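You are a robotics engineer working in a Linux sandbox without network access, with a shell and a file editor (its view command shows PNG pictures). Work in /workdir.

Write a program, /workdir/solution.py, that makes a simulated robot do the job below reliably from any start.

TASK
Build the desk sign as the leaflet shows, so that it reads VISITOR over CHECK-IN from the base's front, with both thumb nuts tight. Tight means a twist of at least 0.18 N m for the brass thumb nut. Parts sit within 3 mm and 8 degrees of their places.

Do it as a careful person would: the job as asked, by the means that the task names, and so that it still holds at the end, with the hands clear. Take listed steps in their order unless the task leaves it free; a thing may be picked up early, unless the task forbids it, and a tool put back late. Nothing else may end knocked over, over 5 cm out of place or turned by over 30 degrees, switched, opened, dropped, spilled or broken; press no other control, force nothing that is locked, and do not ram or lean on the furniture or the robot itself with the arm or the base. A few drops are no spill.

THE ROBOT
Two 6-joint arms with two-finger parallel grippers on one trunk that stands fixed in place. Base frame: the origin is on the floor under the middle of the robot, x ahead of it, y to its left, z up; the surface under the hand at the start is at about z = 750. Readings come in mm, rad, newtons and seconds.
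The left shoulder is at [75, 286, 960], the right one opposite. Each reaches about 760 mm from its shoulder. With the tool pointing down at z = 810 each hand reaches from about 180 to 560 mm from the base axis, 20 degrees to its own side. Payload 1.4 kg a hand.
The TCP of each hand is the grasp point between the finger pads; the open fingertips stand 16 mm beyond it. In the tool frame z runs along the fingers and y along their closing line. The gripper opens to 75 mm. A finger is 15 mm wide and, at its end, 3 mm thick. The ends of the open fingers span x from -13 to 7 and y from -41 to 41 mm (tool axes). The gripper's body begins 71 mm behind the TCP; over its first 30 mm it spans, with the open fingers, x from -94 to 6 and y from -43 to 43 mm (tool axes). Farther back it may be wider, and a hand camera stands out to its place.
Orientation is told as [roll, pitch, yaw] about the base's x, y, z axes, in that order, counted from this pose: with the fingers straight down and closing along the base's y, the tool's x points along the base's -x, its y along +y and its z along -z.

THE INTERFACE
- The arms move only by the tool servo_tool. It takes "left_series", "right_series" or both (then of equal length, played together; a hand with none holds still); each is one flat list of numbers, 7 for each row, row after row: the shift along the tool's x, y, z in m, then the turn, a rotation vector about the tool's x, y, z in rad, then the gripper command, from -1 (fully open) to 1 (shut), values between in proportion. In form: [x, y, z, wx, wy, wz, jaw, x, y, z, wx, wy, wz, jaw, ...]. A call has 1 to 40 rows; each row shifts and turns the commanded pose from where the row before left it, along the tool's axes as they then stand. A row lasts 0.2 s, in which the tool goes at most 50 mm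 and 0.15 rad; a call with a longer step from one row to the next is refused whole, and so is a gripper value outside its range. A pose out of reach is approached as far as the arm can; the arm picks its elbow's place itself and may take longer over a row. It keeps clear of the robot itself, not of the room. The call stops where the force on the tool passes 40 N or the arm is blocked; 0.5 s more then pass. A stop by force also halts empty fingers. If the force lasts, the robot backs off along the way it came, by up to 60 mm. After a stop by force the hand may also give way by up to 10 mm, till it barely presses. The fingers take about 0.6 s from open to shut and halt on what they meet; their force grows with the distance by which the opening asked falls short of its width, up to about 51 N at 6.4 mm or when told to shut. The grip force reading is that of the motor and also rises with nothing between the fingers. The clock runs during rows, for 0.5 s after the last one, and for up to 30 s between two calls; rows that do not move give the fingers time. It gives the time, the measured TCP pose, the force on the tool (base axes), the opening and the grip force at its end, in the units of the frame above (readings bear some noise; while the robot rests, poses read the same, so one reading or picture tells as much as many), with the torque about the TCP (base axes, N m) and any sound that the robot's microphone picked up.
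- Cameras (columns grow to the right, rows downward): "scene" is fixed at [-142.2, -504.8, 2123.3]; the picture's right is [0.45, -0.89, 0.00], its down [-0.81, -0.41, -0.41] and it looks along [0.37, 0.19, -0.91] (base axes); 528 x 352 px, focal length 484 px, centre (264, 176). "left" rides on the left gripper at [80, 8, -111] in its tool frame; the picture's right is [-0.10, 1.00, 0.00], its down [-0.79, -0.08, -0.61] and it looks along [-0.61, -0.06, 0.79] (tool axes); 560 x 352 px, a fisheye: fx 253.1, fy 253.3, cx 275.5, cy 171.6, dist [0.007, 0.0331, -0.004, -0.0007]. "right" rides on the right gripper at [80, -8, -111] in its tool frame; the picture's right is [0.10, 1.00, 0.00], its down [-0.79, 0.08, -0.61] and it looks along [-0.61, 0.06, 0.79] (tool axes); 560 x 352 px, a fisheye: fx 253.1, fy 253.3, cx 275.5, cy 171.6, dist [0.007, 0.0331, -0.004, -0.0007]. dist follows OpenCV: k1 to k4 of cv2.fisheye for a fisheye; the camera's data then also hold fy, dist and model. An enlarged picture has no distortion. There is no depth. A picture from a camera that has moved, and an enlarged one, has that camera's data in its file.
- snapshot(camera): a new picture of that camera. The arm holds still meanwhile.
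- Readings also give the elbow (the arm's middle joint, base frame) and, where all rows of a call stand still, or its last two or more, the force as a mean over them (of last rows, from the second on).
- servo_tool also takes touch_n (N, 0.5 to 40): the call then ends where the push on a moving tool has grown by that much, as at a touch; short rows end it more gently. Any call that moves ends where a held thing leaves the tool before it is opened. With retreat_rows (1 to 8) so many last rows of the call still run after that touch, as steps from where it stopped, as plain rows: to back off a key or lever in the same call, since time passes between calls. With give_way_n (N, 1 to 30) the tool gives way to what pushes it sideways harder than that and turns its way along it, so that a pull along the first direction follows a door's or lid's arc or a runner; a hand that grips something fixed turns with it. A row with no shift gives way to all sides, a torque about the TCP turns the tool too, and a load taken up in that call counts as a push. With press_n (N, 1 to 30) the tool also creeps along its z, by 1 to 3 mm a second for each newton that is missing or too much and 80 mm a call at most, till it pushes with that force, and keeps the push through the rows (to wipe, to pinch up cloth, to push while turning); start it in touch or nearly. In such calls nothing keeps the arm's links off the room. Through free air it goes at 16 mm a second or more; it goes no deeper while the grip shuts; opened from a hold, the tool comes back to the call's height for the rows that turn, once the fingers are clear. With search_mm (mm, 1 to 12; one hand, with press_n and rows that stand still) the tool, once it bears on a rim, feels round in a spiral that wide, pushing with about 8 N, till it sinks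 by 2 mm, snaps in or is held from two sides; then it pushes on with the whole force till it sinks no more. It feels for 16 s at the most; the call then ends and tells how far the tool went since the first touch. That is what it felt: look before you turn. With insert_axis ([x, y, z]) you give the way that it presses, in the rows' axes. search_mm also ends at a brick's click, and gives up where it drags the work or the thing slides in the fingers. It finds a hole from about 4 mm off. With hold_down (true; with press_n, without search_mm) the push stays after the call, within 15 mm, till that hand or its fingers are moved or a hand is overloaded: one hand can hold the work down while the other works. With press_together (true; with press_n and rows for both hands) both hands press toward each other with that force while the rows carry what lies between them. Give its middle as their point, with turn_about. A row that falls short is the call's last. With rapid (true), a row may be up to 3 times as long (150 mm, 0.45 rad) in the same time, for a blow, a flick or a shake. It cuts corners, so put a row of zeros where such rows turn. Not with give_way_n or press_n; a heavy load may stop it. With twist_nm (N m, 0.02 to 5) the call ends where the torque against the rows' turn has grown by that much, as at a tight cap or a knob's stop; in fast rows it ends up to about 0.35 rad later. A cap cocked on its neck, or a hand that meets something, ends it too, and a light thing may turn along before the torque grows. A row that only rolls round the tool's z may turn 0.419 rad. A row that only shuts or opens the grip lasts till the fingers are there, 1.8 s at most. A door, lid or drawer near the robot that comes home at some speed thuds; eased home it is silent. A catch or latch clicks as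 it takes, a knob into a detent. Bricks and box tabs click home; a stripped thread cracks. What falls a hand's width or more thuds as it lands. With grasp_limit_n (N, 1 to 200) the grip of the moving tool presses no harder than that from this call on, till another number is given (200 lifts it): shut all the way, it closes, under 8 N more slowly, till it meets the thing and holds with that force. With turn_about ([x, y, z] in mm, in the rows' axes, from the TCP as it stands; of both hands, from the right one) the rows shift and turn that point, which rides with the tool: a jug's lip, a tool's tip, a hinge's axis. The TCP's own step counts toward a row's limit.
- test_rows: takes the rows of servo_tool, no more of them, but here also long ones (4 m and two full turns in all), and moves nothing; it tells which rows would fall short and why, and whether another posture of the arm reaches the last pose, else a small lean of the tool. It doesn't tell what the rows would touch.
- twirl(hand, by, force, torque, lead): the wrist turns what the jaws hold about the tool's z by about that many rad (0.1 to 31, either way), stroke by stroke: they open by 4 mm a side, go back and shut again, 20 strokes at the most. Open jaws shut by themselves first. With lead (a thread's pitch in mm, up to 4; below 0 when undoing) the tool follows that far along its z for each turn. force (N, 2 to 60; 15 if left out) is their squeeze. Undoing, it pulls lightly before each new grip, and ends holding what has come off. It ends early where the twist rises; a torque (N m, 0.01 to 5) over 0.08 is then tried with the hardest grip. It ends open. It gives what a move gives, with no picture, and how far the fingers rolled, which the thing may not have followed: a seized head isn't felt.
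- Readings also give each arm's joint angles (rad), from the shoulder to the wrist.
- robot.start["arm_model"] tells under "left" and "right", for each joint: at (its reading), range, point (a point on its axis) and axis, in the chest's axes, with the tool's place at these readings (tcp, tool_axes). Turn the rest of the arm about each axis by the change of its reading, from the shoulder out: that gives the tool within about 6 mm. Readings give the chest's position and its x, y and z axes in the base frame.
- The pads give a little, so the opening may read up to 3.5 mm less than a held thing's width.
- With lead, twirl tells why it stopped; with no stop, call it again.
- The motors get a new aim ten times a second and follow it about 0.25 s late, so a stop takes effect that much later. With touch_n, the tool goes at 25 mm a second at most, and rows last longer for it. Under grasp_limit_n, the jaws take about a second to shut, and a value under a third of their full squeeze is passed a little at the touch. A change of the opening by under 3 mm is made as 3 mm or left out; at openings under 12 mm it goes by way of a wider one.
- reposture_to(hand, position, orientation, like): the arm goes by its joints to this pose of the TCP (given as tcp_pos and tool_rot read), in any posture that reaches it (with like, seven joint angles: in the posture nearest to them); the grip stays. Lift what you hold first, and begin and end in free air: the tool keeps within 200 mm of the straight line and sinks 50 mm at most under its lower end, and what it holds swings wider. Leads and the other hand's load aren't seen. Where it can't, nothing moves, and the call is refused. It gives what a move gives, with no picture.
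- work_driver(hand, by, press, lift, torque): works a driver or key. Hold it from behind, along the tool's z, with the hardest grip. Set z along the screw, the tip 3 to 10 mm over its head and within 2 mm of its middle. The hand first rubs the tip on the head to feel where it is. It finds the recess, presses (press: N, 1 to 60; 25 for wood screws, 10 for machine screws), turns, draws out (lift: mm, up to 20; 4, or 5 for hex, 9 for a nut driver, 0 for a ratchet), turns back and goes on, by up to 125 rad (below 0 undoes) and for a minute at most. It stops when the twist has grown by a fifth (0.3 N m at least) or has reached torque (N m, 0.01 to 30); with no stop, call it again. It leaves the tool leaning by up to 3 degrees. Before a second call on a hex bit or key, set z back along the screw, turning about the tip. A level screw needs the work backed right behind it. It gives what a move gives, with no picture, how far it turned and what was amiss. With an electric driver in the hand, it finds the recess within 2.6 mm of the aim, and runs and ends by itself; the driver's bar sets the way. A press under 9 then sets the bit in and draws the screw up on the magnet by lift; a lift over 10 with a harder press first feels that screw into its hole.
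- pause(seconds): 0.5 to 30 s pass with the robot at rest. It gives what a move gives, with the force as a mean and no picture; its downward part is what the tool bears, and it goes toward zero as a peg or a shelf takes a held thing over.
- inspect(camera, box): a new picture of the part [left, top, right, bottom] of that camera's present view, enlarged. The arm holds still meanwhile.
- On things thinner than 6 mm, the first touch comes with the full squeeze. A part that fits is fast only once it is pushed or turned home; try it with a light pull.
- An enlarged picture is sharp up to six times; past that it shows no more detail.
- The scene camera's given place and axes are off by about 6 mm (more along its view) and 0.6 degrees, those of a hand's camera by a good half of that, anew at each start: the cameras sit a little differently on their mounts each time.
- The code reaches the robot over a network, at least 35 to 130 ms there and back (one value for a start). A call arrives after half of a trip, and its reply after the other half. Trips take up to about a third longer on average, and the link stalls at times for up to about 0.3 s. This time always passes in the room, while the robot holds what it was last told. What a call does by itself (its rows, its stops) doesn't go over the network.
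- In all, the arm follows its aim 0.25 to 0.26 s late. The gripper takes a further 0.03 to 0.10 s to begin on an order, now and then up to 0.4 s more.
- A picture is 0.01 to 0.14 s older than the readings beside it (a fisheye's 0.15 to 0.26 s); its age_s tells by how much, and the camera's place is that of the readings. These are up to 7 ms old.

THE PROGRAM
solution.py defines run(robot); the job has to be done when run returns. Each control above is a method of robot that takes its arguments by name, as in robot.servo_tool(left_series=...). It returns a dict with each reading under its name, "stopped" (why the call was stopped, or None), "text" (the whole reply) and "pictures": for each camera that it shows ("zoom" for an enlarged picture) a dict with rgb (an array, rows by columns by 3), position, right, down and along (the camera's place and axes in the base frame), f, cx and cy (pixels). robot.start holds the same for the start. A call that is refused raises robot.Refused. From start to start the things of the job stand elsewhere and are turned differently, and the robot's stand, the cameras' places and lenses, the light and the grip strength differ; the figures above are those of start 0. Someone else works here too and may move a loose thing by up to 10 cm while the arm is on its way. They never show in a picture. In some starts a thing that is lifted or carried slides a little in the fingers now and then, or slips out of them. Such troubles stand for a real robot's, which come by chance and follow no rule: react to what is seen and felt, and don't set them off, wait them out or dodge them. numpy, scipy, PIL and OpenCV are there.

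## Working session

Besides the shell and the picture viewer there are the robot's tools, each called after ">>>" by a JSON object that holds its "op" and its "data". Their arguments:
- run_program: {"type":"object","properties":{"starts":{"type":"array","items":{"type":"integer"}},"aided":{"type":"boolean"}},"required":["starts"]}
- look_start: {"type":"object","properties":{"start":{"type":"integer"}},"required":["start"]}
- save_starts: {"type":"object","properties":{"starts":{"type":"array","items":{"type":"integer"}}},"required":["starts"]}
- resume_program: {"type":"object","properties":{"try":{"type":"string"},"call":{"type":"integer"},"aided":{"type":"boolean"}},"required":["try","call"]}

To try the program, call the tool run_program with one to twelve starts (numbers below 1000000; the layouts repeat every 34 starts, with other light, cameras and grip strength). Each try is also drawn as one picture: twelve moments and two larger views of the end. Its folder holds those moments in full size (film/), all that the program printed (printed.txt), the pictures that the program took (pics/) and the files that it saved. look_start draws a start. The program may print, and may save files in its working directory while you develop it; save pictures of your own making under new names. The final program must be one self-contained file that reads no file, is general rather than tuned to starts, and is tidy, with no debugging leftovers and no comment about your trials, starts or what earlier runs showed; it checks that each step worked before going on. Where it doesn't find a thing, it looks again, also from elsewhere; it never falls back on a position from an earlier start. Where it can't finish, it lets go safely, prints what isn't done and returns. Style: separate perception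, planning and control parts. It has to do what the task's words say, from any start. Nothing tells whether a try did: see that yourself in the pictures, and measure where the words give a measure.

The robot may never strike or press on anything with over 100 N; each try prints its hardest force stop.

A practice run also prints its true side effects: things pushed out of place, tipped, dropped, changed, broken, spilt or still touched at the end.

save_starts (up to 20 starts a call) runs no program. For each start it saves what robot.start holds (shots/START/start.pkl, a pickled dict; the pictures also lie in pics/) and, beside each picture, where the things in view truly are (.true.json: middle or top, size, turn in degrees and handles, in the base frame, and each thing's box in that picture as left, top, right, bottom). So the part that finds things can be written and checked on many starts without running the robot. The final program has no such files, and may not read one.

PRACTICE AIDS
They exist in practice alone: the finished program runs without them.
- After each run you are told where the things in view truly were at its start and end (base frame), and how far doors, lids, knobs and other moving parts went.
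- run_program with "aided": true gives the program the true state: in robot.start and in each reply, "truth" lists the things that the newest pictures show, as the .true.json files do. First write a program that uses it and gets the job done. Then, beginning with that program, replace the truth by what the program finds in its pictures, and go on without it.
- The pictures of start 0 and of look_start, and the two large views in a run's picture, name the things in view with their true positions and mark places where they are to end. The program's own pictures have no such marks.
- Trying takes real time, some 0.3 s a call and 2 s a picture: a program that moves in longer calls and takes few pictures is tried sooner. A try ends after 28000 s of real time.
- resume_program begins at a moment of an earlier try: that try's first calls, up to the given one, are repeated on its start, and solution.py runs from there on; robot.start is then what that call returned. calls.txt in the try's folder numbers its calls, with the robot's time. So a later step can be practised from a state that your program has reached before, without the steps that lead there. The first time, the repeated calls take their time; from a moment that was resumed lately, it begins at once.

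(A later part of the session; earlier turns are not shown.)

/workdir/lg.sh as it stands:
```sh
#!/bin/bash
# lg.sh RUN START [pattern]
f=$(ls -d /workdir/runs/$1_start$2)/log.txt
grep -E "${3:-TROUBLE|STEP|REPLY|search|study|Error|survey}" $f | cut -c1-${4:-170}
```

>>> {"op": "run_program", "data": {"starts": [35,37,38,43,44,46,49,50,51,53,54,55]}}

```text
start 35: the program ran to its end; ended at 2640 s after 1204 calls; force stops 0; side effects: none; picture: runs/034_start35/film.png
truly, at the start (base frame, mm): slotted rail middle [566.0, -200.0, 771.0], turned -90.0 degrees; top rail middle [504.0, -200.0, 769.0], turned -90.0 degrees; letter c tile middle [317.0, 134.0, 774.0], turned 112.0 degrees; letter h tile middle [449.0, -500.0, 779.0], turned -90.0 degrees; letter e tile middle [592.0, 69.0, 774.0], turned -85.0 degrees; letter c tile middle [289.0, -284.0, 774.0], turned -141.0 degrees; letter k tile middle [661.0, -454.0, 774.0], turned -179.0 degrees; dash tile middle [276.0, 36.0, 774.0], turned 118.0 degrees; letter i tile middle [450.0, 100.0, 779.0], turned -90.0 degrees; letter n tile middle [278.0, -498.0, 774.0], turned -106.0 degrees; letter v tile middle [401.0, 201.0, 764.0], turned 180.0 degrees; letter i tile middle [524.0, -552.0, 779.0], turned -90.0 degrees; letter s tile middle [525.0, 152.0, 779.0], turned -90.0 degrees; letter i tile middle [273.0, -642.0, 774.0], turned -148.0 degrees; letter t tile middle [363.0, 254.0, 774.0], turned -98.0 degrees; letter o tile middle [606.0, -459.0, 774.0], turned 64.0 degrees
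truly, at the end (base frame, mm): slotted rail middle [409.0, -199.0, 821.0], turned -90.0 degrees; top rail middle [410.0, -199.0, 875.0], turned -90.0 degrees; letter c tile middle [409.0, -183.0, 789.0], turned -90.0 degrees; letter h tile middle [409.0, -115.0, 789.0], turned -90.0 degrees; letter e tile middle [409.0, -149.0, 789.0], turned -90.0 degrees; letter c tile middle [409.0, -80.0, 789.0], turned -91.0 degrees; letter k tile middle [409.0, -217.0, 789.0], turned -90.0 degrees; dash tile middle [409.0, -251.0, 789.0], turned -90.0 degrees; letter i tile middle [409.0, -284.0, 789.0], turned -91.0 degrees; letter n tile middle [409.0, -319.0, 789.0], turned -89.0 degrees; letter v tile middle [409.0, -97.0, 845.0], turned -89.0 degrees; letter i tile middle [409.0, -131.0, 845.0], turned -90.0 degrees; letter s tile middle [409.0, -165.0, 845.0], turned -90.0 degrees; letter i tile middle [409.0, -199.0, 845.0], turned -90.0 degrees; letter t tile middle [409.0, -233.0, 845.0], turned -91.0 degrees; letter o tile middle [409.0, -267.0, 845.0], turned 90.0 degrees
t 2640 recoveries 9 due 1 tightening the left nut

start 37: the program ran to its end; ended at 909 s after 436 calls; force stops 5, the hardest at 44 N; side effects: none; picture: runs/034_start37/film.png
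truly, at the start (base frame, mm): slotted rail middle [567.0, -183.0, 771.0], turned -92.0 degrees; top rail middle [505.0, -181.0, 769.0], turned -92.0 degrees; letter c tile middle [415.0, 267.0, 774.0], turned 15.0 degrees; letter h tile middle [444.0, -484.0, 779.0], turned -93.0 degrees; letter e tile middle [574.0, 14.0, 774.0], turned 18.0 degrees; letter c tile middle [255.0, -279.0, 774.0], turned 32.0 degrees; letter k tile middle [665.0, -505.0, 774.0], turned -71.0 degrees; dash tile middle [375.0, 152.0, 779.0], turned -90.0 degrees; letter i tile middle [450.0, 100.0, 779.0], turned -90.0 degrees; letter n tile middle [309.0, -289.0, 774.0], turned -24.0 degrees; letter v tile middle [309.0, -102.0, 774.0], turned -150.0 degrees; letter i tile middle [516.0, -540.0, 779.0], turned -93.0 degrees; letter s tile middle [525.0, 152.0, 779.0], turned -90.0 degrees; letter i tile middle [437.0, -634.0, 774.0], turned -39.0 degrees; letter t tile middle [254.0, -143.0, 774.0], turned 178.0 degrees; letter o tile middle [546.0, -378.0, 774.0], turned -164.0 degrees
truly, at the end (base frame, mm): slotted rail middle [567.0, -183.0, 771.0], turned -92.0 degrees; top rail middle [505.0, -181.0, 769.0], turned -92.0 degrees; letter c tile middle [396.0, -137.0, 789.0], turned -84.0 degrees; letter h tile middle [288.0, -16.0, 756.0], turned -133.0 degrees; letter e tile middle [393.0, -104.0, 789.0], turned -84.0 degrees; letter c tile middle [387.0, -36.0, 789.0], turned -84.0 degrees; letter k tile middle [400.0, -171.0, 789.0], turned -84.0 degrees; dash tile middle [425.0, 236.0, 787.0], turned -139.0 degrees; letter i tile middle [454.0, 157.0, 779.0], turned -104.0 degrees; letter n tile middle [309.0, -289.0, 774.0], turned -24.0 degrees; letter v tile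 middle [309.0, -102.0, 774.0], turned -150.0 degrees; letter i tile middle [517.0, -540.0, 779.0], turned -93.0 degrees; letter s tile middle [539.0, 189.0, 779.0], turned -104.0 degrees; letter i tile middle [437.0, -634.0, 774.0], turned -39.0 degrees; letter t tile middle [254.0, -143.0, 774.0], turned 178.0 degrees; letter o tile middle [546.0, -378.0, 774.0], turned -164.0 degrees
trouble: the left arm stopped: stopped in row 8 (left hand): the force on the tool passed its limit at 40 N (the readings are from after the stop); the commanded pose is now the measured one
t 909 recoveries 7 due 18 tile - in slot 6 of the lower row

start 38: the program ran to its end; ended at 3015 s after 1614 calls; force stops 0; side effects: none; picture: runs/034_start38/film.png
truly, at the start (base frame, mm): slotted rail middle [528.0, -176.0, 771.0], turned 95.0 degrees; top rail middle [454.0, -200.0, 769.0], turned -90.0 degrees; letter c tile middle [196.0, 117.0, 774.0], turned 150.0 degrees; letter h tile middle [399.0, -500.0, 779.0], turned -90.0 degrees; letter e tile middle [578.0, 148.0, 774.0], turned 143.0 degrees; letter c tile middle [416.0, -623.0, 774.0], turned 4.0 degrees; letter k tile middle [599.0, -567.0, 774.0], turned 90.0 degrees; dash tile middle [419.0, 229.0, 774.0], turned -14.0 degrees; letter i tile middle [400.0, 100.0, 779.0], turned -90.0 degrees; letter n tile middle [201.0, -407.0, 774.0], turned 159.0 degrees; letter v tile middle [194.0, -79.0, 774.0], turned 132.0 degrees; letter i tile middle [474.0, -552.0, 779.0], turned -90.0 degrees; letter s tile middle [475.0, 152.0, 779.0], turned -90.0 degrees; letter i tile middle [213.0, -340.0, 774.0], turned 167.0 degrees; letter t tile middle [265.0, -159.0, 774.0], turned -108.0 degrees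; letter o tile middle [557.0, -433.0, 774.0], turned 80.0 degrees
truly, at the end (base frame, mm): slotted rail middle [528.0, -176.0, 771.0], turned 95.0 degrees; top rail middle [454.0, -200.0, 769.0], turned -90.0 degrees; letter c tile middle [360.0, -81.0, 789.0], turned -91.0 degrees; letter h tile middle [359.0, -115.0, 789.0], turned -90.0 degrees; letter e tile middle [360.0, -149.0, 789.0], turned -90.0 degrees; letter c tile middle [360.0, -183.0, 789.0], turned -90.0 degrees; letter k tile middle [522.0, -381.0, 774.0], turned 90.0 degrees; dash tile middle [419.0, 229.0, 774.0], turned -14.0 degrees; letter i tile middle [400.0, 100.0, 779.0], turned -90.0 degrees; letter n tile middle [201.0, -407.0, 774.0], turned 159.0 degrees; letter v tile middle [194.0, -79.0, 774.0], turned 132.0 degrees; letter i tile middle [477.0, -552.0, 779.0], turned -90.0 degrees; letter s tile middle [475.0, 152.0, 779.0], turned -90.0 degrees; letter i tile middle [213.0, -340.0, 774.0], turned 167.0 degrees; letter t tile middle [265.0, -159.0, 774.0], turned -108.0 degrees; letter o tile middle [546.0, -426.0, 774.0], turned -90.0 degrees
trouble: no tile K is found
t 3015 recoveries 8 due 19 tile K in slot 5 of the lower row

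start 43: the program ran to its end; ended at 2784 s after 1292 calls; force stops 0; side effects: none; picture: runs/034_start43/film.png
truly, at the start (base frame, mm): slotted rail middle [466.0, -200.0, 771.0], turned -90.0 degrees; top rail middle [404.0, -200.0, 769.0], turned -90.0 degrees; letter c tile middle [282.0, 274.0, 774.0], turned 21.0 degrees; letter h tile middle [335.0, -487.0, 779.0], turned -94.0 degrees; letter e tile middle [539.0, 38.0, 774.0], turned 34.0 degrees; letter c tile middle [187.0, -597.0, 774.0], turned 127.0 degrees; letter k tile middle [660.0, -476.0, 774.0], turned 49.0 degrees; dash tile middle [275.0, 152.0, 779.0], turned -90.0 degrees; letter i tile middle [350.0, 100.0, 779.0], turned -90.0 degrees; letter n tile middle [172.0, -495.0, 774.0], turned -53.0 degrees; letter v tile middle [191.0, 132.0, 774.0], turned 75.0 degrees; letter i tile middle [406.0, -545.0, 779.0], turned -94.0 degrees; letter s tile middle [425.0, 152.0, 779.0], turned -90.0 degrees; letter i tile middle [200.0, -326.0, 765.0], turned 18.0 degrees; letter t tile middle [350.0, 48.0, 779.0], turned -90.0 degrees; letter o tile middle [480.0, -598.0, 774.0], turned 88.0 degrees
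truly, at the end (base frame, mm): slotted rail middle [311.0, -199.0, 821.0], turned -90.0 degrees; top rail middle [310.0, -199.0, 875.0], turned -90.0 degrees; letter c tile middle [310.0, -183.0, 789.0], turned -90.0 degrees; letter h tile middle [310.0, -115.0, 789.0], turned -89.0 degrees; letter e tile middle [310.0, -149.0, 789.0], turned -90.0 degrees; letter c tile middle [310.0, -81.0, 789.0], turned -91.0 degrees; letter k tile middle [309.0, -216.0, 789.0], turned -90.0 degrees; dash tile middle [309.0, -251.0, 789.0], turned -90.0 degrees; letter i tile middle [310.0, -131.0, 845.0], turned -90.0 degrees; letter n tile middle [309.0, -319.0, 789.0], turned -90.0 degrees; letter v tile middle [310.0, -97.0, 845.0], turned -90.0 degrees; letter i tile middle [310.0, -199.0, 845.0], turned -90.0 degrees; letter s tile middle [310.0, -165.0, 845.0], turned -90.0 degrees; letter i tile middle [310.0, -285.0, 789.0], turned -90.0 degrees; letter t tile middle [310.0, -233.0, 845.0], turned -90.0 degrees; letter o tile middle [310.0, -267.0, 845.0], turned -90.0 degrees
t 2784 recoveries 9 due 1 tightening the left nut

start 44: the program ran to its end; ended at 2201 s after 1062 calls; force stops 0; side effects: sg bar on the floor; picture: runs/034_start44/film.png
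truly, at the start (base frame, mm): slotted rail middle [567.0, -215.0, 771.0], turned -89.0 degrees; top rail middle [505.0, -216.0, 769.0], turned -89.0 degrees; letter c tile middle [274.0, 98.0, 774.0], turned -43.0 degrees; letter h tile middle [449.0, -500.0, 779.0], turned -90.0 degrees; letter e tile middle [521.0, -20.0, 756.0], turned -17.0 degrees; letter c tile middle [248.0, -481.0, 774.0], turned -151.0 degrees; letter k tile middle [660.0, -427.0, 774.0], turned 73.0 degrees; dash tile middle [432.0, 236.0, 774.0], turned 130.0 degrees; letter i tile middle [450.0, 100.0, 779.0], turned -90.0 degrees; letter n tile middle [466.0, -631.0, 774.0], turned -48.0 degrees; letter v tile middle [276.0, -15.0, 774.0], turned 123.0 degrees; letter i tile middle [524.0, -552.0, 779.0], turned -90.0 degrees; letter s tile middle [525.0, 152.0, 779.0], turned -90.0 degrees; letter i tile middle [257.0, -273.0, 774.0], turned -72.0 degrees; letter t tile middle [426.0, 195.0, 774.0], turned 175.0 degrees; letter o tile middle [667.0, -494.0, 774.0], turned -109.0 degrees
truly, at the end (base frame, mm): slotted rail middle [410.0, -199.0, 821.0], turned -90.0 degrees; letter c tile middle [409.0, -182.0, 789.0], turned -90.0 degrees; letter h tile middle [409.0, -115.0, 789.0], turned -89.0 degrees; letter e tile middle [409.0, -148.0, 789.0], turned -90.0 degrees; letter c tile middle [409.0, -80.0, 789.0], turned -91.0 degrees; letter k tile middle [409.0, -216.0, 789.0], turned -90.0 degrees; dash tile middle [409.0, -250.0, 789.0], turned -90.0 degrees; letter i tile middle [409.0, -285.0, 789.0], turned -90.0 degrees; letter n tile middle [409.0, -319.0, 789.0], turned -90.0 degrees; letter v tile middle [409.0, -97.0, 845.0], turned -90.0 degrees; letter i tile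 middle [409.0, -199.0, 845.0], turned -90.0 degrees; letter s tile middle [409.0, -165.0, 845.0], turned -90.0 degrees; letter i tile middle [409.0, -131.0, 845.0], turned -90.0 degrees; letter t tile middle [409.0, -233.0, 845.0], turned -89.0 degrees; letter o tile middle [410.0, -267.0, 845.0], turned -89.0 degrees; letter r tile middle [410.0, -301.0, 845.0], turned -91.0 degrees
t 2200 recoveries 9 due 5 the top rail

start 46: the program ran to its end; ended at 2591 s after 1165 calls; force stops 0; side effects: none; picture: runs/034_start46/film.png
truly, at the start (base frame, mm): slotted rail middle [466.0, -185.0, 771.0], turned -89.0 degrees; top rail middle [404.0, -185.0, 769.0], turned -89.0 degrees; letter c tile middle [300.0, 1.0, 774.0], turned -154.0 degrees; letter h tile middle [349.0, -500.0, 779.0], turned -90.0 degrees; letter e tile middle [555.0, 165.0, 774.0], turned -61.0 degrees; letter c tile middle [304.0, -390.0, 765.0], turned 166.0 degrees; letter k tile middle [512.0, -452.0, 774.0], turned -115.0 degrees; dash tile middle [196.0, -182.0, 774.0], turned -77.0 degrees; letter i tile middle [331.0, 123.0, 779.0], turned -87.0 degrees; letter n tile middle [153.0, -471.0, 774.0], turned -104.0 degrees; letter v tile middle [198.0, -27.0, 774.0], turned -79.0 degrees; letter i tile middle [424.0, -552.0, 779.0], turned -90.0 degrees; letter s tile middle [403.0, 178.0, 779.0], turned -87.0 degrees; letter i tile middle [237.0, -668.0, 774.0], turned 89.0 degrees; letter t tile middle [245.0, -173.0, 774.0], turned -74.0 degrees; letter o tile middle [525.0, -556.0, 774.0], turned 87.0 degrees
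truly, at the end (base frame, mm): slotted rail middle [309.0, -199.0, 821.0], turned -90.0 degrees; top rail middle [309.0, -199.0, 875.0], turned -90.0 degrees; letter c tile middle [310.0, -182.0, 789.0], turned -90.0 degrees; letter h tile middle [309.0, -114.0, 789.0], turned -89.0 degrees; letter e tile middle [310.0, -148.0, 789.0], turned -89.0 degrees; letter c tile middle [310.0, -80.0, 789.0], turned -91.0 degrees; letter k tile middle [309.0, -217.0, 789.0], turned -90.0 degrees; dash tile middle [310.0, -250.0, 789.0], turned -90.0 degrees; letter i tile middle [310.0, -284.0, 789.0], turned -90.0 degrees; letter n tile middle [309.0, -318.0, 789.0], turned -89.0 degrees; letter v tile middle [309.0, -97.0, 845.0], turned -89.0 degrees; letter i tile middle [309.0, -131.0, 845.0], turned -90.0 degrees; letter s tile middle [309.0, -165.0, 845.0], turned -90.0 degrees; letter i tile middle [309.0, -199.0, 845.0], turned -91.0 degrees; letter t tile middle [309.0, -233.0, 845.0], turned -90.0 degrees; letter o tile middle [309.0, -267.0, 845.0], turned -90.0 degrees
trouble: None
t 2591 recoveries 3 due 0

start 49: the program ran to its end; ended at 2745 s after 1266 calls; force stops 0; side effects: none; picture: runs/034_start49/film.png
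truly, at the start (base frame, mm): slotted rail middle [466.0, -150.0, 771.0], turned -90.0 degrees; top rail middle [404.0, -150.0, 769.0], turned -90.0 degrees; letter c tile middle [350.0, 202.0, 779.0], turned -90.0 degrees; letter h tile middle [349.0, -450.0, 779.0], turned -90.0 degrees; letter e tile middle [544.0, 281.0, 774.0], turned 146.0 degrees; letter c tile middle [196.0, -354.0, 756.0], turned -116.0 degrees; letter k tile middle [410.0, -348.0, 774.0], turned 29.0 degrees; dash tile middle [308.0, 303.0, 774.0], turned -4.0 degrees; letter i tile middle [350.0, 150.0, 779.0], turned -90.0 degrees; letter n tile middle [349.0, -398.0, 779.0], turned -90.0 degrees; letter v tile middle [199.0, 57.0, 774.0], turned -25.0 degrees; letter i tile middle [424.0, -502.0, 779.0], turned -90.0 degrees; letter s tile middle [425.0, 202.0, 779.0], turned -90.0 degrees; letter i tile middle [280.0, -600.0, 774.0], turned -98.0 degrees; letter t tile middle [350.0, 98.0, 779.0], turned -90.0 degrees; letter o tile middle [485.0, -367.0, 774.0], turned -167.0 degrees
truly, at the end (base frame, mm): slotted rail middle [309.0, -149.0, 821.0], turned -90.0 degrees; top rail middle [309.0, -149.0, 875.0], turned -90.0 degrees; letter c tile middle [309.0, -133.0, 789.0], turned -91.0 degrees; letter h tile middle [309.0, -64.0, 789.0], turned -91.0 degrees; letter e tile middle [309.0, -99.0, 789.0], turned -91.0 degrees; letter c tile middle [310.0, -31.0, 789.0], turned -91.0 degrees; letter k tile middle [309.0, -167.0, 789.0], turned -90.0 degrees; dash tile middle [309.0, -201.0, 789.0], turned -90.0 degrees; letter i tile middle [309.0, -234.0, 789.0], turned -91.0 degrees; letter n tile middle [309.0, -269.0, 789.0], turned -90.0 degrees; letter v tile middle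 [309.0, -47.0, 845.0], turned -90.0 degrees; letter i tile middle [309.0, -81.0, 845.0], turned -89.0 degrees; letter s tile middle [309.0, -115.0, 845.0], turned -91.0 degrees; letter i tile middle [308.0, -149.0, 845.0], turned -90.0 degrees; letter t tile middle [308.0, -183.0, 845.0], turned -90.0 degrees; letter o tile middle [309.0, -217.0, 845.0], turned -90.0 degrees
t 2745 recoveries 9 due 1 tightening the left nut

start 50: the program ran to its end; ended at 1793 s after 796 calls; force stops 0; side effects: none; picture: runs/034_start50/film.png
truly, at the start (base frame, mm): slotted rail middle [515.0, -99.0, 771.0], turned -88.0 degrees; top rail middle [453.0, -101.0, 769.0], turned -88.0 degrees; letter c tile middle [221.0, 26.0, 774.0], turned -47.0 degrees; letter h tile middle [399.0, -400.0, 779.0], turned -90.0 degrees; letter e tile middle [532.0, 303.0, 774.0], turned -177.0 degrees; letter c tile middle [376.0, -299.0, 774.0], turned 158.0 degrees; letter k tile middle [601.0, -399.0, 774.0], turned 94.0 degrees; dash tile middle [378.0, 343.0, 774.0], turned -83.0 degrees; letter i tile middle [400.0, 200.0, 779.0], turned -90.0 degrees; letter n tile middle [199.0, -501.0, 774.0], turned 153.0 degrees; letter v tile middle [258.0, -53.0, 774.0], turned -14.0 degrees; letter i tile middle [474.0, -452.0, 779.0], turned -90.0 degrees; letter s tile middle [475.0, 252.0, 779.0], turned -90.0 degrees; letter i tile middle [413.0, -510.0, 774.0], turned -146.0 degrees; letter t tile middle [400.0, 148.0, 779.0], turned -90.0 degrees; letter o tile middle [629.0, -486.0, 774.0], turned 0.0 degrees
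truly, at the end (base frame, mm): slotted rail middle [359.0, -99.0, 821.0], turned -90.0 degrees; top rail middle [360.0, -99.0, 875.0], turned -90.0 degrees; letter c tile middle [360.0, 20.0, 789.0], turned -91.0 degrees; letter h tile middle [360.0, -14.0, 789.0], turned -90.0 degrees; letter e tile middle [360.0, -48.0, 789.0], turned -90.0 degrees; letter c tile middle [360.0, -82.0, 789.0], turned -91.0 degrees; letter k tile middle [359.0, -117.0, 789.0], turned -90.0 degrees; dash tile middle [359.0, -150.0, 789.0], turned -90.0 degrees; letter i tile middle [360.0, -184.0, 789.0], turned -91.0 degrees; letter n tile middle [360.0, -218.0, 789.0], turned -90.0 degrees; letter v tile middle [359.0, 3.0, 845.0], turned -90.0 degrees; letter i tile middle [359.0, -31.0, 845.0], turned -90.0 degrees; letter s tile middle [359.0, -65.0, 845.0], turned -90.0 degrees; letter i tile middle [359.0, -99.0, 845.0], turned -90.0 degrees; letter t tile middle [359.0, -133.0, 845.0], turned -91.0 degrees; letter o tile middle [359.0, -167.0, 845.0], turned -90.0 degrees
trouble: there is no way to take a thumb nut
t 1793 recoveries 7 due 4 starting the right nut

start 51: the program ran to its end; ended at 2508 s after 1199 calls; force stops 0; side effects: none; picture: runs/034_start51/film.png
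truly, at the start (base frame, mm): slotted rail middle [516.0, -155.0, 771.0], turned -90.0 degrees; top rail middle [454.0, -155.0, 769.0], turned -90.0 degrees; letter c tile middle [342.0, 279.0, 774.0], turned 128.0 degrees; letter h tile middle [396.0, -459.0, 779.0], turned -92.0 degrees; letter e tile middle [616.0, 206.0, 774.0], turned -140.0 degrees; letter c tile middle [358.0, -629.0, 774.0], turned 0.0 degrees; letter k tile middle [528.0, -366.0, 774.0], turned -92.0 degrees; dash tile middle [327.0, 327.0, 774.0], turned 125.0 degrees; letter i tile middle [400.0, 150.0, 779.0], turned -90.0 degrees; letter n tile middle [254.0, -611.0, 774.0], turned 69.0 degrees; letter v tile middle [210.0, -71.0, 774.0], turned 105.0 degrees; letter i tile middle [470.0, -513.0, 779.0], turned -92.0 degrees; letter s tile middle [475.0, 202.0, 779.0], turned -90.0 degrees; letter i tile middle [216.0, -548.0, 774.0], turned -149.0 degrees; letter t tile middle [400.0, 98.0, 779.0], turned -90.0 degrees; letter o tile middle [564.0, -498.0, 774.0], turned 7.0 degrees
truly, at the end (base frame, mm): slotted rail middle [359.0, -149.0, 821.0], turned -90.0 degrees; top rail middle [359.0, -149.0, 875.0], turned -90.0 degrees; letter c tile middle [360.0, -30.0, 789.0], turned -91.0 degrees; letter h tile middle [359.0, -64.0, 789.0], turned -89.0 degrees; letter e tile middle [360.0, -98.0, 789.0], turned -90.0 degrees; letter c tile middle [359.0, -132.0, 789.0], turned -90.0 degrees; letter k tile middle [360.0, -167.0, 789.0], turned -90.0 degrees; dash tile middle [359.0, -200.0, 789.0], turned -90.0 degrees; letter i tile middle [359.0, -234.0, 789.0], turned -91.0 degrees; letter n tile middle [360.0, -268.0, 789.0], turned -90.0 degrees; letter v tile middle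 [359.0, -47.0, 845.0], turned -89.0 degrees; letter i tile middle [359.0, -81.0, 845.0], turned -90.0 degrees; letter s tile middle [359.0, -115.0, 845.0], turned -91.0 degrees; letter i tile middle [359.0, -149.0, 845.0], turned -91.0 degrees; letter t tile middle [359.0, -183.0, 845.0], turned -91.0 degrees; letter o tile middle [359.0, -217.0, 845.0], turned -90.0 degrees
trouble: the sign is not seen where it should be
t 2508 recoveries 7 due 1 tightening the left nut

start 53: the program ran to its end; ended at 2474 s after 1188 calls; force stops 0; side effects: none; picture: runs/034_start53/film.png
truly, at the start (base frame, mm): slotted rail middle [466.0, -150.0, 771.0], turned -90.0 degrees; top rail middle [404.0, -150.0, 769.0], turned -90.0 degrees; letter c tile middle [192.0, 124.0, 756.0], turned -99.0 degrees; letter h tile middle [329.0, -437.0, 779.0], turned -92.0 degrees; letter e tile middle [472.0, 86.0, 774.0], turned -146.0 degrees; letter c tile middle [229.0, -198.0, 774.0], turned 126.0 degrees; letter k tile middle [558.0, -459.0, 774.0], turned -125.0 degrees; dash tile middle [204.0, 81.0, 774.0], turned -155.0 degrees; letter i tile middle [350.0, 150.0, 779.0], turned -90.0 degrees; letter n tile middle [317.0, -600.0, 774.0], turned 163.0 degrees; letter v tile middle [294.0, 275.0, 774.0], turned -169.0 degrees; letter i tile middle [402.0, -491.0, 779.0], turned -92.0 degrees; letter s tile middle [425.0, 202.0, 779.0], turned -90.0 degrees; letter i tile middle [159.0, -489.0, 774.0], turned -104.0 degrees; letter t tile middle [251.0, 307.0, 774.0], turned 70.0 degrees; letter o tile middle [473.0, -349.0, 774.0], turned 153.0 degrees
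truly, at the end (base frame, mm): slotted rail middle [310.0, -149.0, 821.0], turned -90.0 degrees; top rail middle [310.0, -149.0, 875.0], turned -90.0 degrees; letter c tile middle [309.0, -132.0, 789.0], turned -90.0 degrees; letter h tile middle [310.0, -64.0, 789.0], turned -90.0 degrees; letter e tile middle [309.0, -98.0, 789.0], turned -91.0 degrees; letter c tile middle [310.0, -30.0, 789.0], turned -90.0 degrees; letter k tile middle [310.0, -166.0, 789.0], turned -90.0 degrees; dash tile middle [309.0, -200.0, 789.0], turned -90.0 degrees; letter i tile middle [309.0, -234.0, 789.0], turned -91.0 degrees; letter n tile middle [309.0, -268.0, 789.0], turned -90.0 degrees; letter v tile middle [309.0, -47.0, 845.0], turned -90.0 degrees; letter i tile middle [309.0, -81.0, 845.0], turned -90.0 degrees; letter s tile middle [310.0, -115.0, 845.0], turned -90.0 degrees; letter i tile middle [310.0, -149.0, 845.0], turned -90.0 degrees; letter t tile middle [309.0, -182.0, 845.0], turned -90.0 degrees; letter o tile middle [309.0, -217.0, 845.0], turned -91.0 degrees
trouble: the sign is not seen where it should be
t 2474 recoveries 7 due 1 tightening the left nut

start 54: the program ran to its end; ended at 2803 s after 1331 calls; force stops 0; side effects: none; picture: runs/034_start54/film.png
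truly, at the start (base frame, mm): slotted rail middle [516.0, -146.0, 771.0], turned -93.0 degrees; top rail middle [454.0, -143.0, 769.0], turned -93.0 degrees; letter c tile middle [405.0, 267.0, 774.0], turned 22.0 degrees; letter h tile middle [399.0, -450.0, 779.0], turned -90.0 degrees; letter e tile middle [618.0, 128.0, 774.0], turned -145.0 degrees; letter c tile middle [210.0, -446.0, 774.0], turned -178.0 degrees; letter k tile middle [550.0, -518.0, 774.0], turned -162.0 degrees; dash tile middle [237.0, 233.0, 774.0], turned 49.0 degrees; letter i tile middle [399.0, 150.0, 779.0], turned -90.0 degrees; letter n tile middle [243.0, -208.0, 774.0], turned 121.0 degrees; letter v tile middle [196.0, 1.0, 774.0], turned -49.0 degrees; letter i tile middle [474.0, -502.0, 779.0], turned -90.0 degrees; letter s tile middle [475.0, 202.0, 779.0], turned -90.0 degrees; letter i tile middle [414.0, -352.0, 774.0], turned -32.0 degrees; letter t tile middle [209.0, -119.0, 774.0], turned 46.0 degrees; letter o tile middle [512.0, -341.0, 774.0], turned 174.0 degrees
truly, at the end (base frame, mm): slotted rail middle [360.0, -149.0, 821.0], turned -90.0 degrees; top rail middle [360.0, -149.0, 875.0], turned -90.0 degrees; letter c tile middle [359.0, -132.0, 789.0], turned -91.0 degrees; letter h tile middle [360.0, -64.0, 789.0], turned -90.0 degrees; letter e tile middle [359.0, -98.0, 789.0], turned -90.0 degrees; letter c tile middle [360.0, -30.0, 789.0], turned -92.0 degrees; letter k tile middle [359.0, -166.0, 789.0], turned -90.0 degrees; dash tile middle [359.0, -200.0, 789.0], turned -90.0 degrees; letter i tile middle [359.0, -81.0, 845.0], turned -90.0 degrees; letter n tile middle [359.0, -268.0, 789.0], turned -89.0 degrees; letter v tile middle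 [359.0, -47.0, 845.0], turned -90.0 degrees; letter i tile middle [359.0, -149.0, 845.0], turned -90.0 degrees; letter s tile middle [359.0, -115.0, 845.0], turned -90.0 degrees; letter i tile middle [359.0, -234.0, 789.0], turned -91.0 degrees; letter t tile middle [359.0, -183.0, 845.0], turned -91.0 degrees; letter o tile middle [360.0, -217.0, 845.0], turned -90.0 degrees
trouble: the sign is not seen where it should be
t 2803 recoveries 8 due 1 tightening the left nut

start 55: the program ran to its end; ended at 1803 s after 834 calls; force stops 0; side effects: none; picture: runs/034_start55/film.png
truly, at the start (base frame, mm): slotted rail middle [516.0, -250.0, 771.0], turned -90.0 degrees; top rail middle [454.0, -250.0, 769.0], turned -90.0 degrees; letter c tile middle [238.0, 49.0, 774.0], turned -110.0 degrees; letter h tile middle [399.0, -550.0, 779.0], turned -90.0 degrees; letter e tile middle [555.0, 18.0, 774.0], turned 93.0 degrees; letter c tile middle [241.0, -478.0, 774.0], turned 131.0 degrees; letter k tile middle [651.0, -496.0, 774.0], turned -14.0 degrees; dash tile middle [264.0, -8.0, 774.0], turned 39.0 degrees; letter i tile middle [400.0, 50.0, 779.0], turned -90.0 degrees; letter n tile middle [399.0, -498.0, 779.0], turned -90.0 degrees; letter v tile middle [220.0, 117.0, 774.0], turned -160.0 degrees; letter i tile middle [474.0, -602.0, 779.0], turned -90.0 degrees; letter s tile middle [475.0, 102.0, 779.0], turned -90.0 degrees; letter i tile middle [225.0, -542.0, 774.0], turned 77.0 degrees; letter t tile middle [237.0, -300.0, 774.0], turned -98.0 degrees; letter o tile middle [420.0, -663.0, 774.0], turned 79.0 degrees
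truly, at the end (base frame, mm): slotted rail middle [359.0, -249.0, 821.0], turned -90.0 degrees; top rail middle [360.0, -249.0, 875.0], turned -90.0 degrees; letter c tile middle [359.0, -232.0, 789.0], turned -90.0 degrees; letter h tile middle [360.0, -164.0, 789.0], turned -90.0 degrees; letter e tile middle [359.0, -198.0, 789.0], turned -90.0 degrees; letter c tile middle [359.0, -130.0, 789.0], turned -91.0 degrees; letter k tile middle [359.0, -267.0, 789.0], turned -90.0 degrees; dash tile middle [359.0, -301.0, 789.0], turned -90.0 degrees; letter i tile middle [359.0, -335.0, 789.0], turned -91.0 degrees; letter n tile middle [359.0, -368.0, 789.0], turned -90.0 degrees; letter v tile middle [359.0, -147.0, 845.0], turned -90.0 degrees; letter i tile middle [359.0, -249.0, 845.0], turned -91.0 degrees; letter s tile middle [359.0, -215.0, 845.0], turned -91.0 degrees; letter i tile middle [359.0, -181.0, 845.0], turned -90.0 degrees; letter t tile middle [359.0, -283.0, 845.0], turned -90.0 degrees; letter o tile middle [359.0, -317.0, 845.0], turned -90.0 degrees
trouble: there is no way to take a thumb nut
t 1803 recoveries 7 due 4 starting the right nut
```

```bash
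cd /workdir; for s in 35 43 46 49 51 53 54; do echo "=== $s"; ./lg.sh 034 $s 'TROUBLE|REPLY|ERROR|SIGN|LAY' 150 | head -14; done
```

```text
=== 35
  790.0 #375 TROUBLE the rail doesn't go over the posts None < run put_rail work run <module> _run_code
  794.3 #378 TROUBLE there is no place for the slotted rail None < stage_for set_down free_hand recover
  794.3 #378  LAY DOWN
  985.5 #475 TROUBLE a rail is not found None < put_rail work run <module> _run_code _run_module_as_main
 1157.6 #539 TROUBLE a tile is not where it was None < pick handle advance fetch put_tile
 1544.5 #719 TROUBLE a tile can't be made out Tile@[672 -76 823] < study tile_with put_tile work run
 2369.6 #1051 TROUBLE the sign is not seen where it should be Base@[ 409 -200  750] < as_seen find_tip run tighten_nut work
 2450.8 #1100  SIGN [ 0.  -0.  -0.  -0.5  0.9 -0. ]
 2459.8 #1102 TROUBLE the sign is not seen where it should be Base@[ 409 -199  750] < as_seen find_tip run tighten_nut work
 2543.4 #1151  SIGN [ 0.   0.   0.1  0.2 -0.1  0. ]
 2551.1 #1153 TROUBLE the sign is not seen where it should be Base@[ 409 -199  750] < as_seen find_tip run tighten_nut work
 2631.8 #1202  SIGN [ 0.  -0.  -0.  -0.   0.2 -0. ]
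 2639.5 #1204 TROUBLE the sign is not seen where it should be Base@[ 409 -199  750] < as_seen find_tip run tighten_nut work
=== 43
  285.0 #130 TROUBLE a tile is not between the fingers None < take pick handle advance fetch put_tile
  345.3 #155 TROUBLE a tile can't be made out Tile@[552 -79 827] < study tile_with put_tile work run
  406.8 #181 TROUBLE there is no place for a tile None < stage_for set_down handle advance tile_with put_tile
  412.7 #184 TROUBLE there is no place for a tile None < stage_for set_down free_hand recover
  412.7 #184  LAY DOWN
  774.3 #371 TROUBLE no tile E is found None < tile_with put_tile work run <module> _run_code
 2517.8 #1140 TROUBLE the sign is not seen where it should be Base@[ 309 -199  750] < as_seen find_tip run tighten_nut work
 2592.6 #1188  SIGN [ 0.  -0.  -0.1  0.1  0.2  0. ]
 2601.3 #1190 TROUBLE the sign is not seen where it should be Base@[ 309 -199  750] < as_seen find_tip run tighten_nut work
 2685.8 #1239  SIGN [-0.   0.  -0.  -0.1 -0.3  0. ]
 2693.2 #1241 TROUBLE the sign is not seen where it should be Base@[ 309 -199  750] < as_seen find_tip run tighten_nut work
 2775.3 #1290  SIGN [ 0.   0.   0.1 -0.1  0.  -0. ]
 2784.1 #1292 TROUBLE the sign is not seen where it should be Base@[ 309 -199  750] < as_seen find_tip run tighten_nut work
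=== 46
 1391.0 #661 TROUBLE the sign is not seen where it should be Base@[ 310 -201  750] < as_seen measure touch_down run put_tile
 1483.6 #717  SIGN [ 0.  -0.  -0.  -0.1  0.5 -0. ]
 1565.4 #759   REPLY t: 1565.4 | left_tcp_pos: [201.5, 524.0, 985.8] | left_tool_rot: [0.009, -0.014, 0.965] | left_wrist_force: [-0.6, -1.4, -0.7] | 
 1565.4 #759 TROUBLE the right arm stopped: stopped in row 5 (right hand): the held thing left the tool; the commanded pose is now the measured one No
 2207.5 #1014 TROUBLE the sign is not seen where it should be Base@[ 310 -201  750] < as_seen find_tip run tighten_nut work
 2290.3 #1063  SIGN [ 0.  -0.  -0.  -0.3 -0.5 -0. ]
=== 49
 1097.2 #496 TROUBLE the tile has turned in the fingers None < choose_side __init__ put_tile work run <module>
 1551.4 #717 TROUBLE the rail doesn't sit on its seat Rail@[ 309 -151  870] < put_rail work run <module> _run_code _run_module_as_main
 2171.4 #960 TROUBLE the sign is not seen where it should be Base@[ 309 -151  750] < as_seen find_tip run tighten_nut work
 2259.3 #1009  SIGN [-0.   0.  -0.2 -0.2  0.2  0. ]
 2268.1 #1011 TROUBLE the sign is not seen where it should be Base@[ 309 -150  750] < as_seen find_tip run tighten_nut work
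 2353.1 #1060  SIGN [ 0.  -0.  -0.   0.1  0.4 -0. ]
 2361.1 #1062 TROUBLE the sign is not seen where it should be Base@[ 309 -150  750] < as_seen find_tip run tighten_nut work
 2449.4 #1111  SIGN [-0.   0.   0.1  0.2 -0.3 -0. ]
 2458.2 #1113 TROUBLE the sign is not seen where it should be Base@[ 309 -150  750] < as_seen find_tip run tighten_nut work
 2543.7 #1162  SIGN [ 0.  -0.  -0.1 -0.3  0.4  0. ]
 2553.3 #1164 TROUBLE the sign is not seen where it should be Base@[ 309 -150  750] < as_seen find_tip run tighten_nut work
 2641.8 #1213  SIGN [ 0.  -0.   0.1  0.3 -0.4  0. ]
 2650.5 #1215 TROUBLE the sign is not seen where it should be Base@[ 309 -150  750] < as_seen find_tip run tighten_nut work
 2735.7 #1264  SIGN [ 0.   0.  -0.  -0.2  0.1  0. ]
=== 51
 1867.4 #839 TROUBLE the sign is not seen where it should be Base@[ 359 -151  750] < as_seen find_tip run tighten_nut work
 1947.6 #888  SIGN [ 0.  -0.  -0.  -0.1  0.4  0. ]
 1956.7 #890 TROUBLE the sign is not seen where it should be Base@[ 359 -150  750] < as_seen find_tip run tighten_nut work
 2039.9 #939  SIGN [ 0.   0.  -0.1 -0.1  0.3 -0. ]
 2048.8 #941 TROUBLE the sign is not seen where it should be Base@[ 359 -150  750] < as_seen find_tip run tighten_nut work
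 2129.0 #990  SIGN [ 0.  -0.   0.1 -0.1 -0.2  0. ]
 2138.1 #992 TROUBLE the sign is not seen where it should be Base@[ 359 -150  750] < as_seen find_tip run tighten_nut work
 2221.1 #1041  SIGN [ 0.  -0.   0.1  0.1 -0.1  0. ]
 2227.5 #1043 TROUBLE the sign is not seen where it should be Base@[ 359 -150  750] < as_seen find_tip run tighten_nut work
 2307.4 #1092  SIGN [-0.   0.  -0.1  0.1  0.4 -0. ]
 2314.9 #1094 TROUBLE the sign is not seen where it should be Base@[ 359 -150  750] < as_seen find_tip run tighten_nut work
 2398.2 #1143  SIGN [ 0.  -0.   0.   0.1 -0.5  0. ]
 2407.0 #1145 TROUBLE the sign is not seen where it should be Base@[ 359 -151  750] < as_seen find_tip run tighten_nut work
 2487.6 #1194  SIGN [ 0.  -0.   0.1 -0.4  0.2  0. ]
=== 53
 1830.4 #828 TROUBLE the sign is not seen where it should be Base@[ 310 -150  750] < as_seen find_tip run tighten_nut work
 1911.2 #877  SIGN [ 0.  -0.  -0.  -0.3  0.7 -0. ]
 1920.1 #879 TROUBLE the sign is not seen where it should be Base@[ 310 -149  750] < as_seen find_tip run tighten_nut work
 2003.8 #928  SIGN [-0.  -0.  -0.1  0.1  0.4 -0. ]
 2012.4 #930 TROUBLE the sign is not seen where it should be Base@[ 310 -149  750] < as_seen find_tip run tighten_nut work
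 2094.2 #979  SIGN [-0.   0.   0.  -0.3 -0.2  0. ]
 2102.0 #981 TROUBLE the sign is not seen where it should be Base@[ 309 -149  750] < as_seen find_tip run tighten_nut work
 2185.4 #1030  SIGN [-0.  -0.   0.1 -0.  -0.4 -0. ]
 2193.2 #1032 TROUBLE the sign is not seen where it should be Base@[ 309 -150  750] < as_seen find_tip run tighten_nut work
 2274.0 #1081  SIGN [-0.   0.  -0.  -0.   0.5  0. ]
 2282.5 #1083 TROUBLE the sign is not seen where it should be Base@[ 309 -149  750] < as_seen find_tip run tighten_nut work
 2366.2 #1132  SIGN [-0.  -0.  -0.1  0.3 -0.2 -0. ]
 2374.2 #1134 TROUBLE the sign is not seen where it should be Base@[ 310 -149  750] < as_seen find_tip run tighten_nut work
 2455.1 #1183  SIGN [ 0.  -0.   0.1 -0.1  0.1 -0. ]
=== 54
 1992.3 #886 TROUBLE the sign is not seen where it should be Base@[ 359 -151  750] < as_seen find_tip run start_nut work
 2081.8 #942  SIGN [ 0.  -0.  -0.1 -0.6  0.5 -0. ]
 2157.2 #971 TROUBLE the sign is not seen where it should be Base@[ 359 -150  750] < as_seen find_tip run tighten_nut work
 2240.4 #1020  SIGN [-0.   0.  -0.   0.1 -0.2  0. ]
 2249.2 #1022 TROUBLE the sign is not seen where it should be Base@[ 359 -151  750] < as_seen find_tip run tighten_nut work
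 2329.9 #1071  SIGN [ 0. -0.  0. -0.  0. -0.]
 2337.3 #1073 TROUBLE the sign is not seen where it should be Base@[ 359 -150  750] < as_seen find_tip run tighten_nut work
 2420.7 #1122  SIGN [0.  0.  0.  0.1 0.2 0. ]
 2429.3 #1124 TROUBLE the sign is not seen where it should be Base@[ 359 -150  750] < as_seen find_tip run tighten_nut work
 2510.3 #1173  SIGN [-0.  -0.   0.1 -0.2  0.2 -0. ]
 2519.6 #1175 TROUBLE the sign is not seen where it should be Base@[ 359 -150  750] < as_seen find_tip run tighten_nut work
 2603.1 #1224  SIGN [ 0.   0.  -0.1  0.3 -0.6  0. ]
 2611.3 #1226 TROUBLE the sign is not seen where it should be Base@[ 359 -151  750] < as_seen find_tip run tighten_nut work
 2692.1 #1275  SIGN [ 0.   0.   0.1 -0.2  0.6 -0. ]
```

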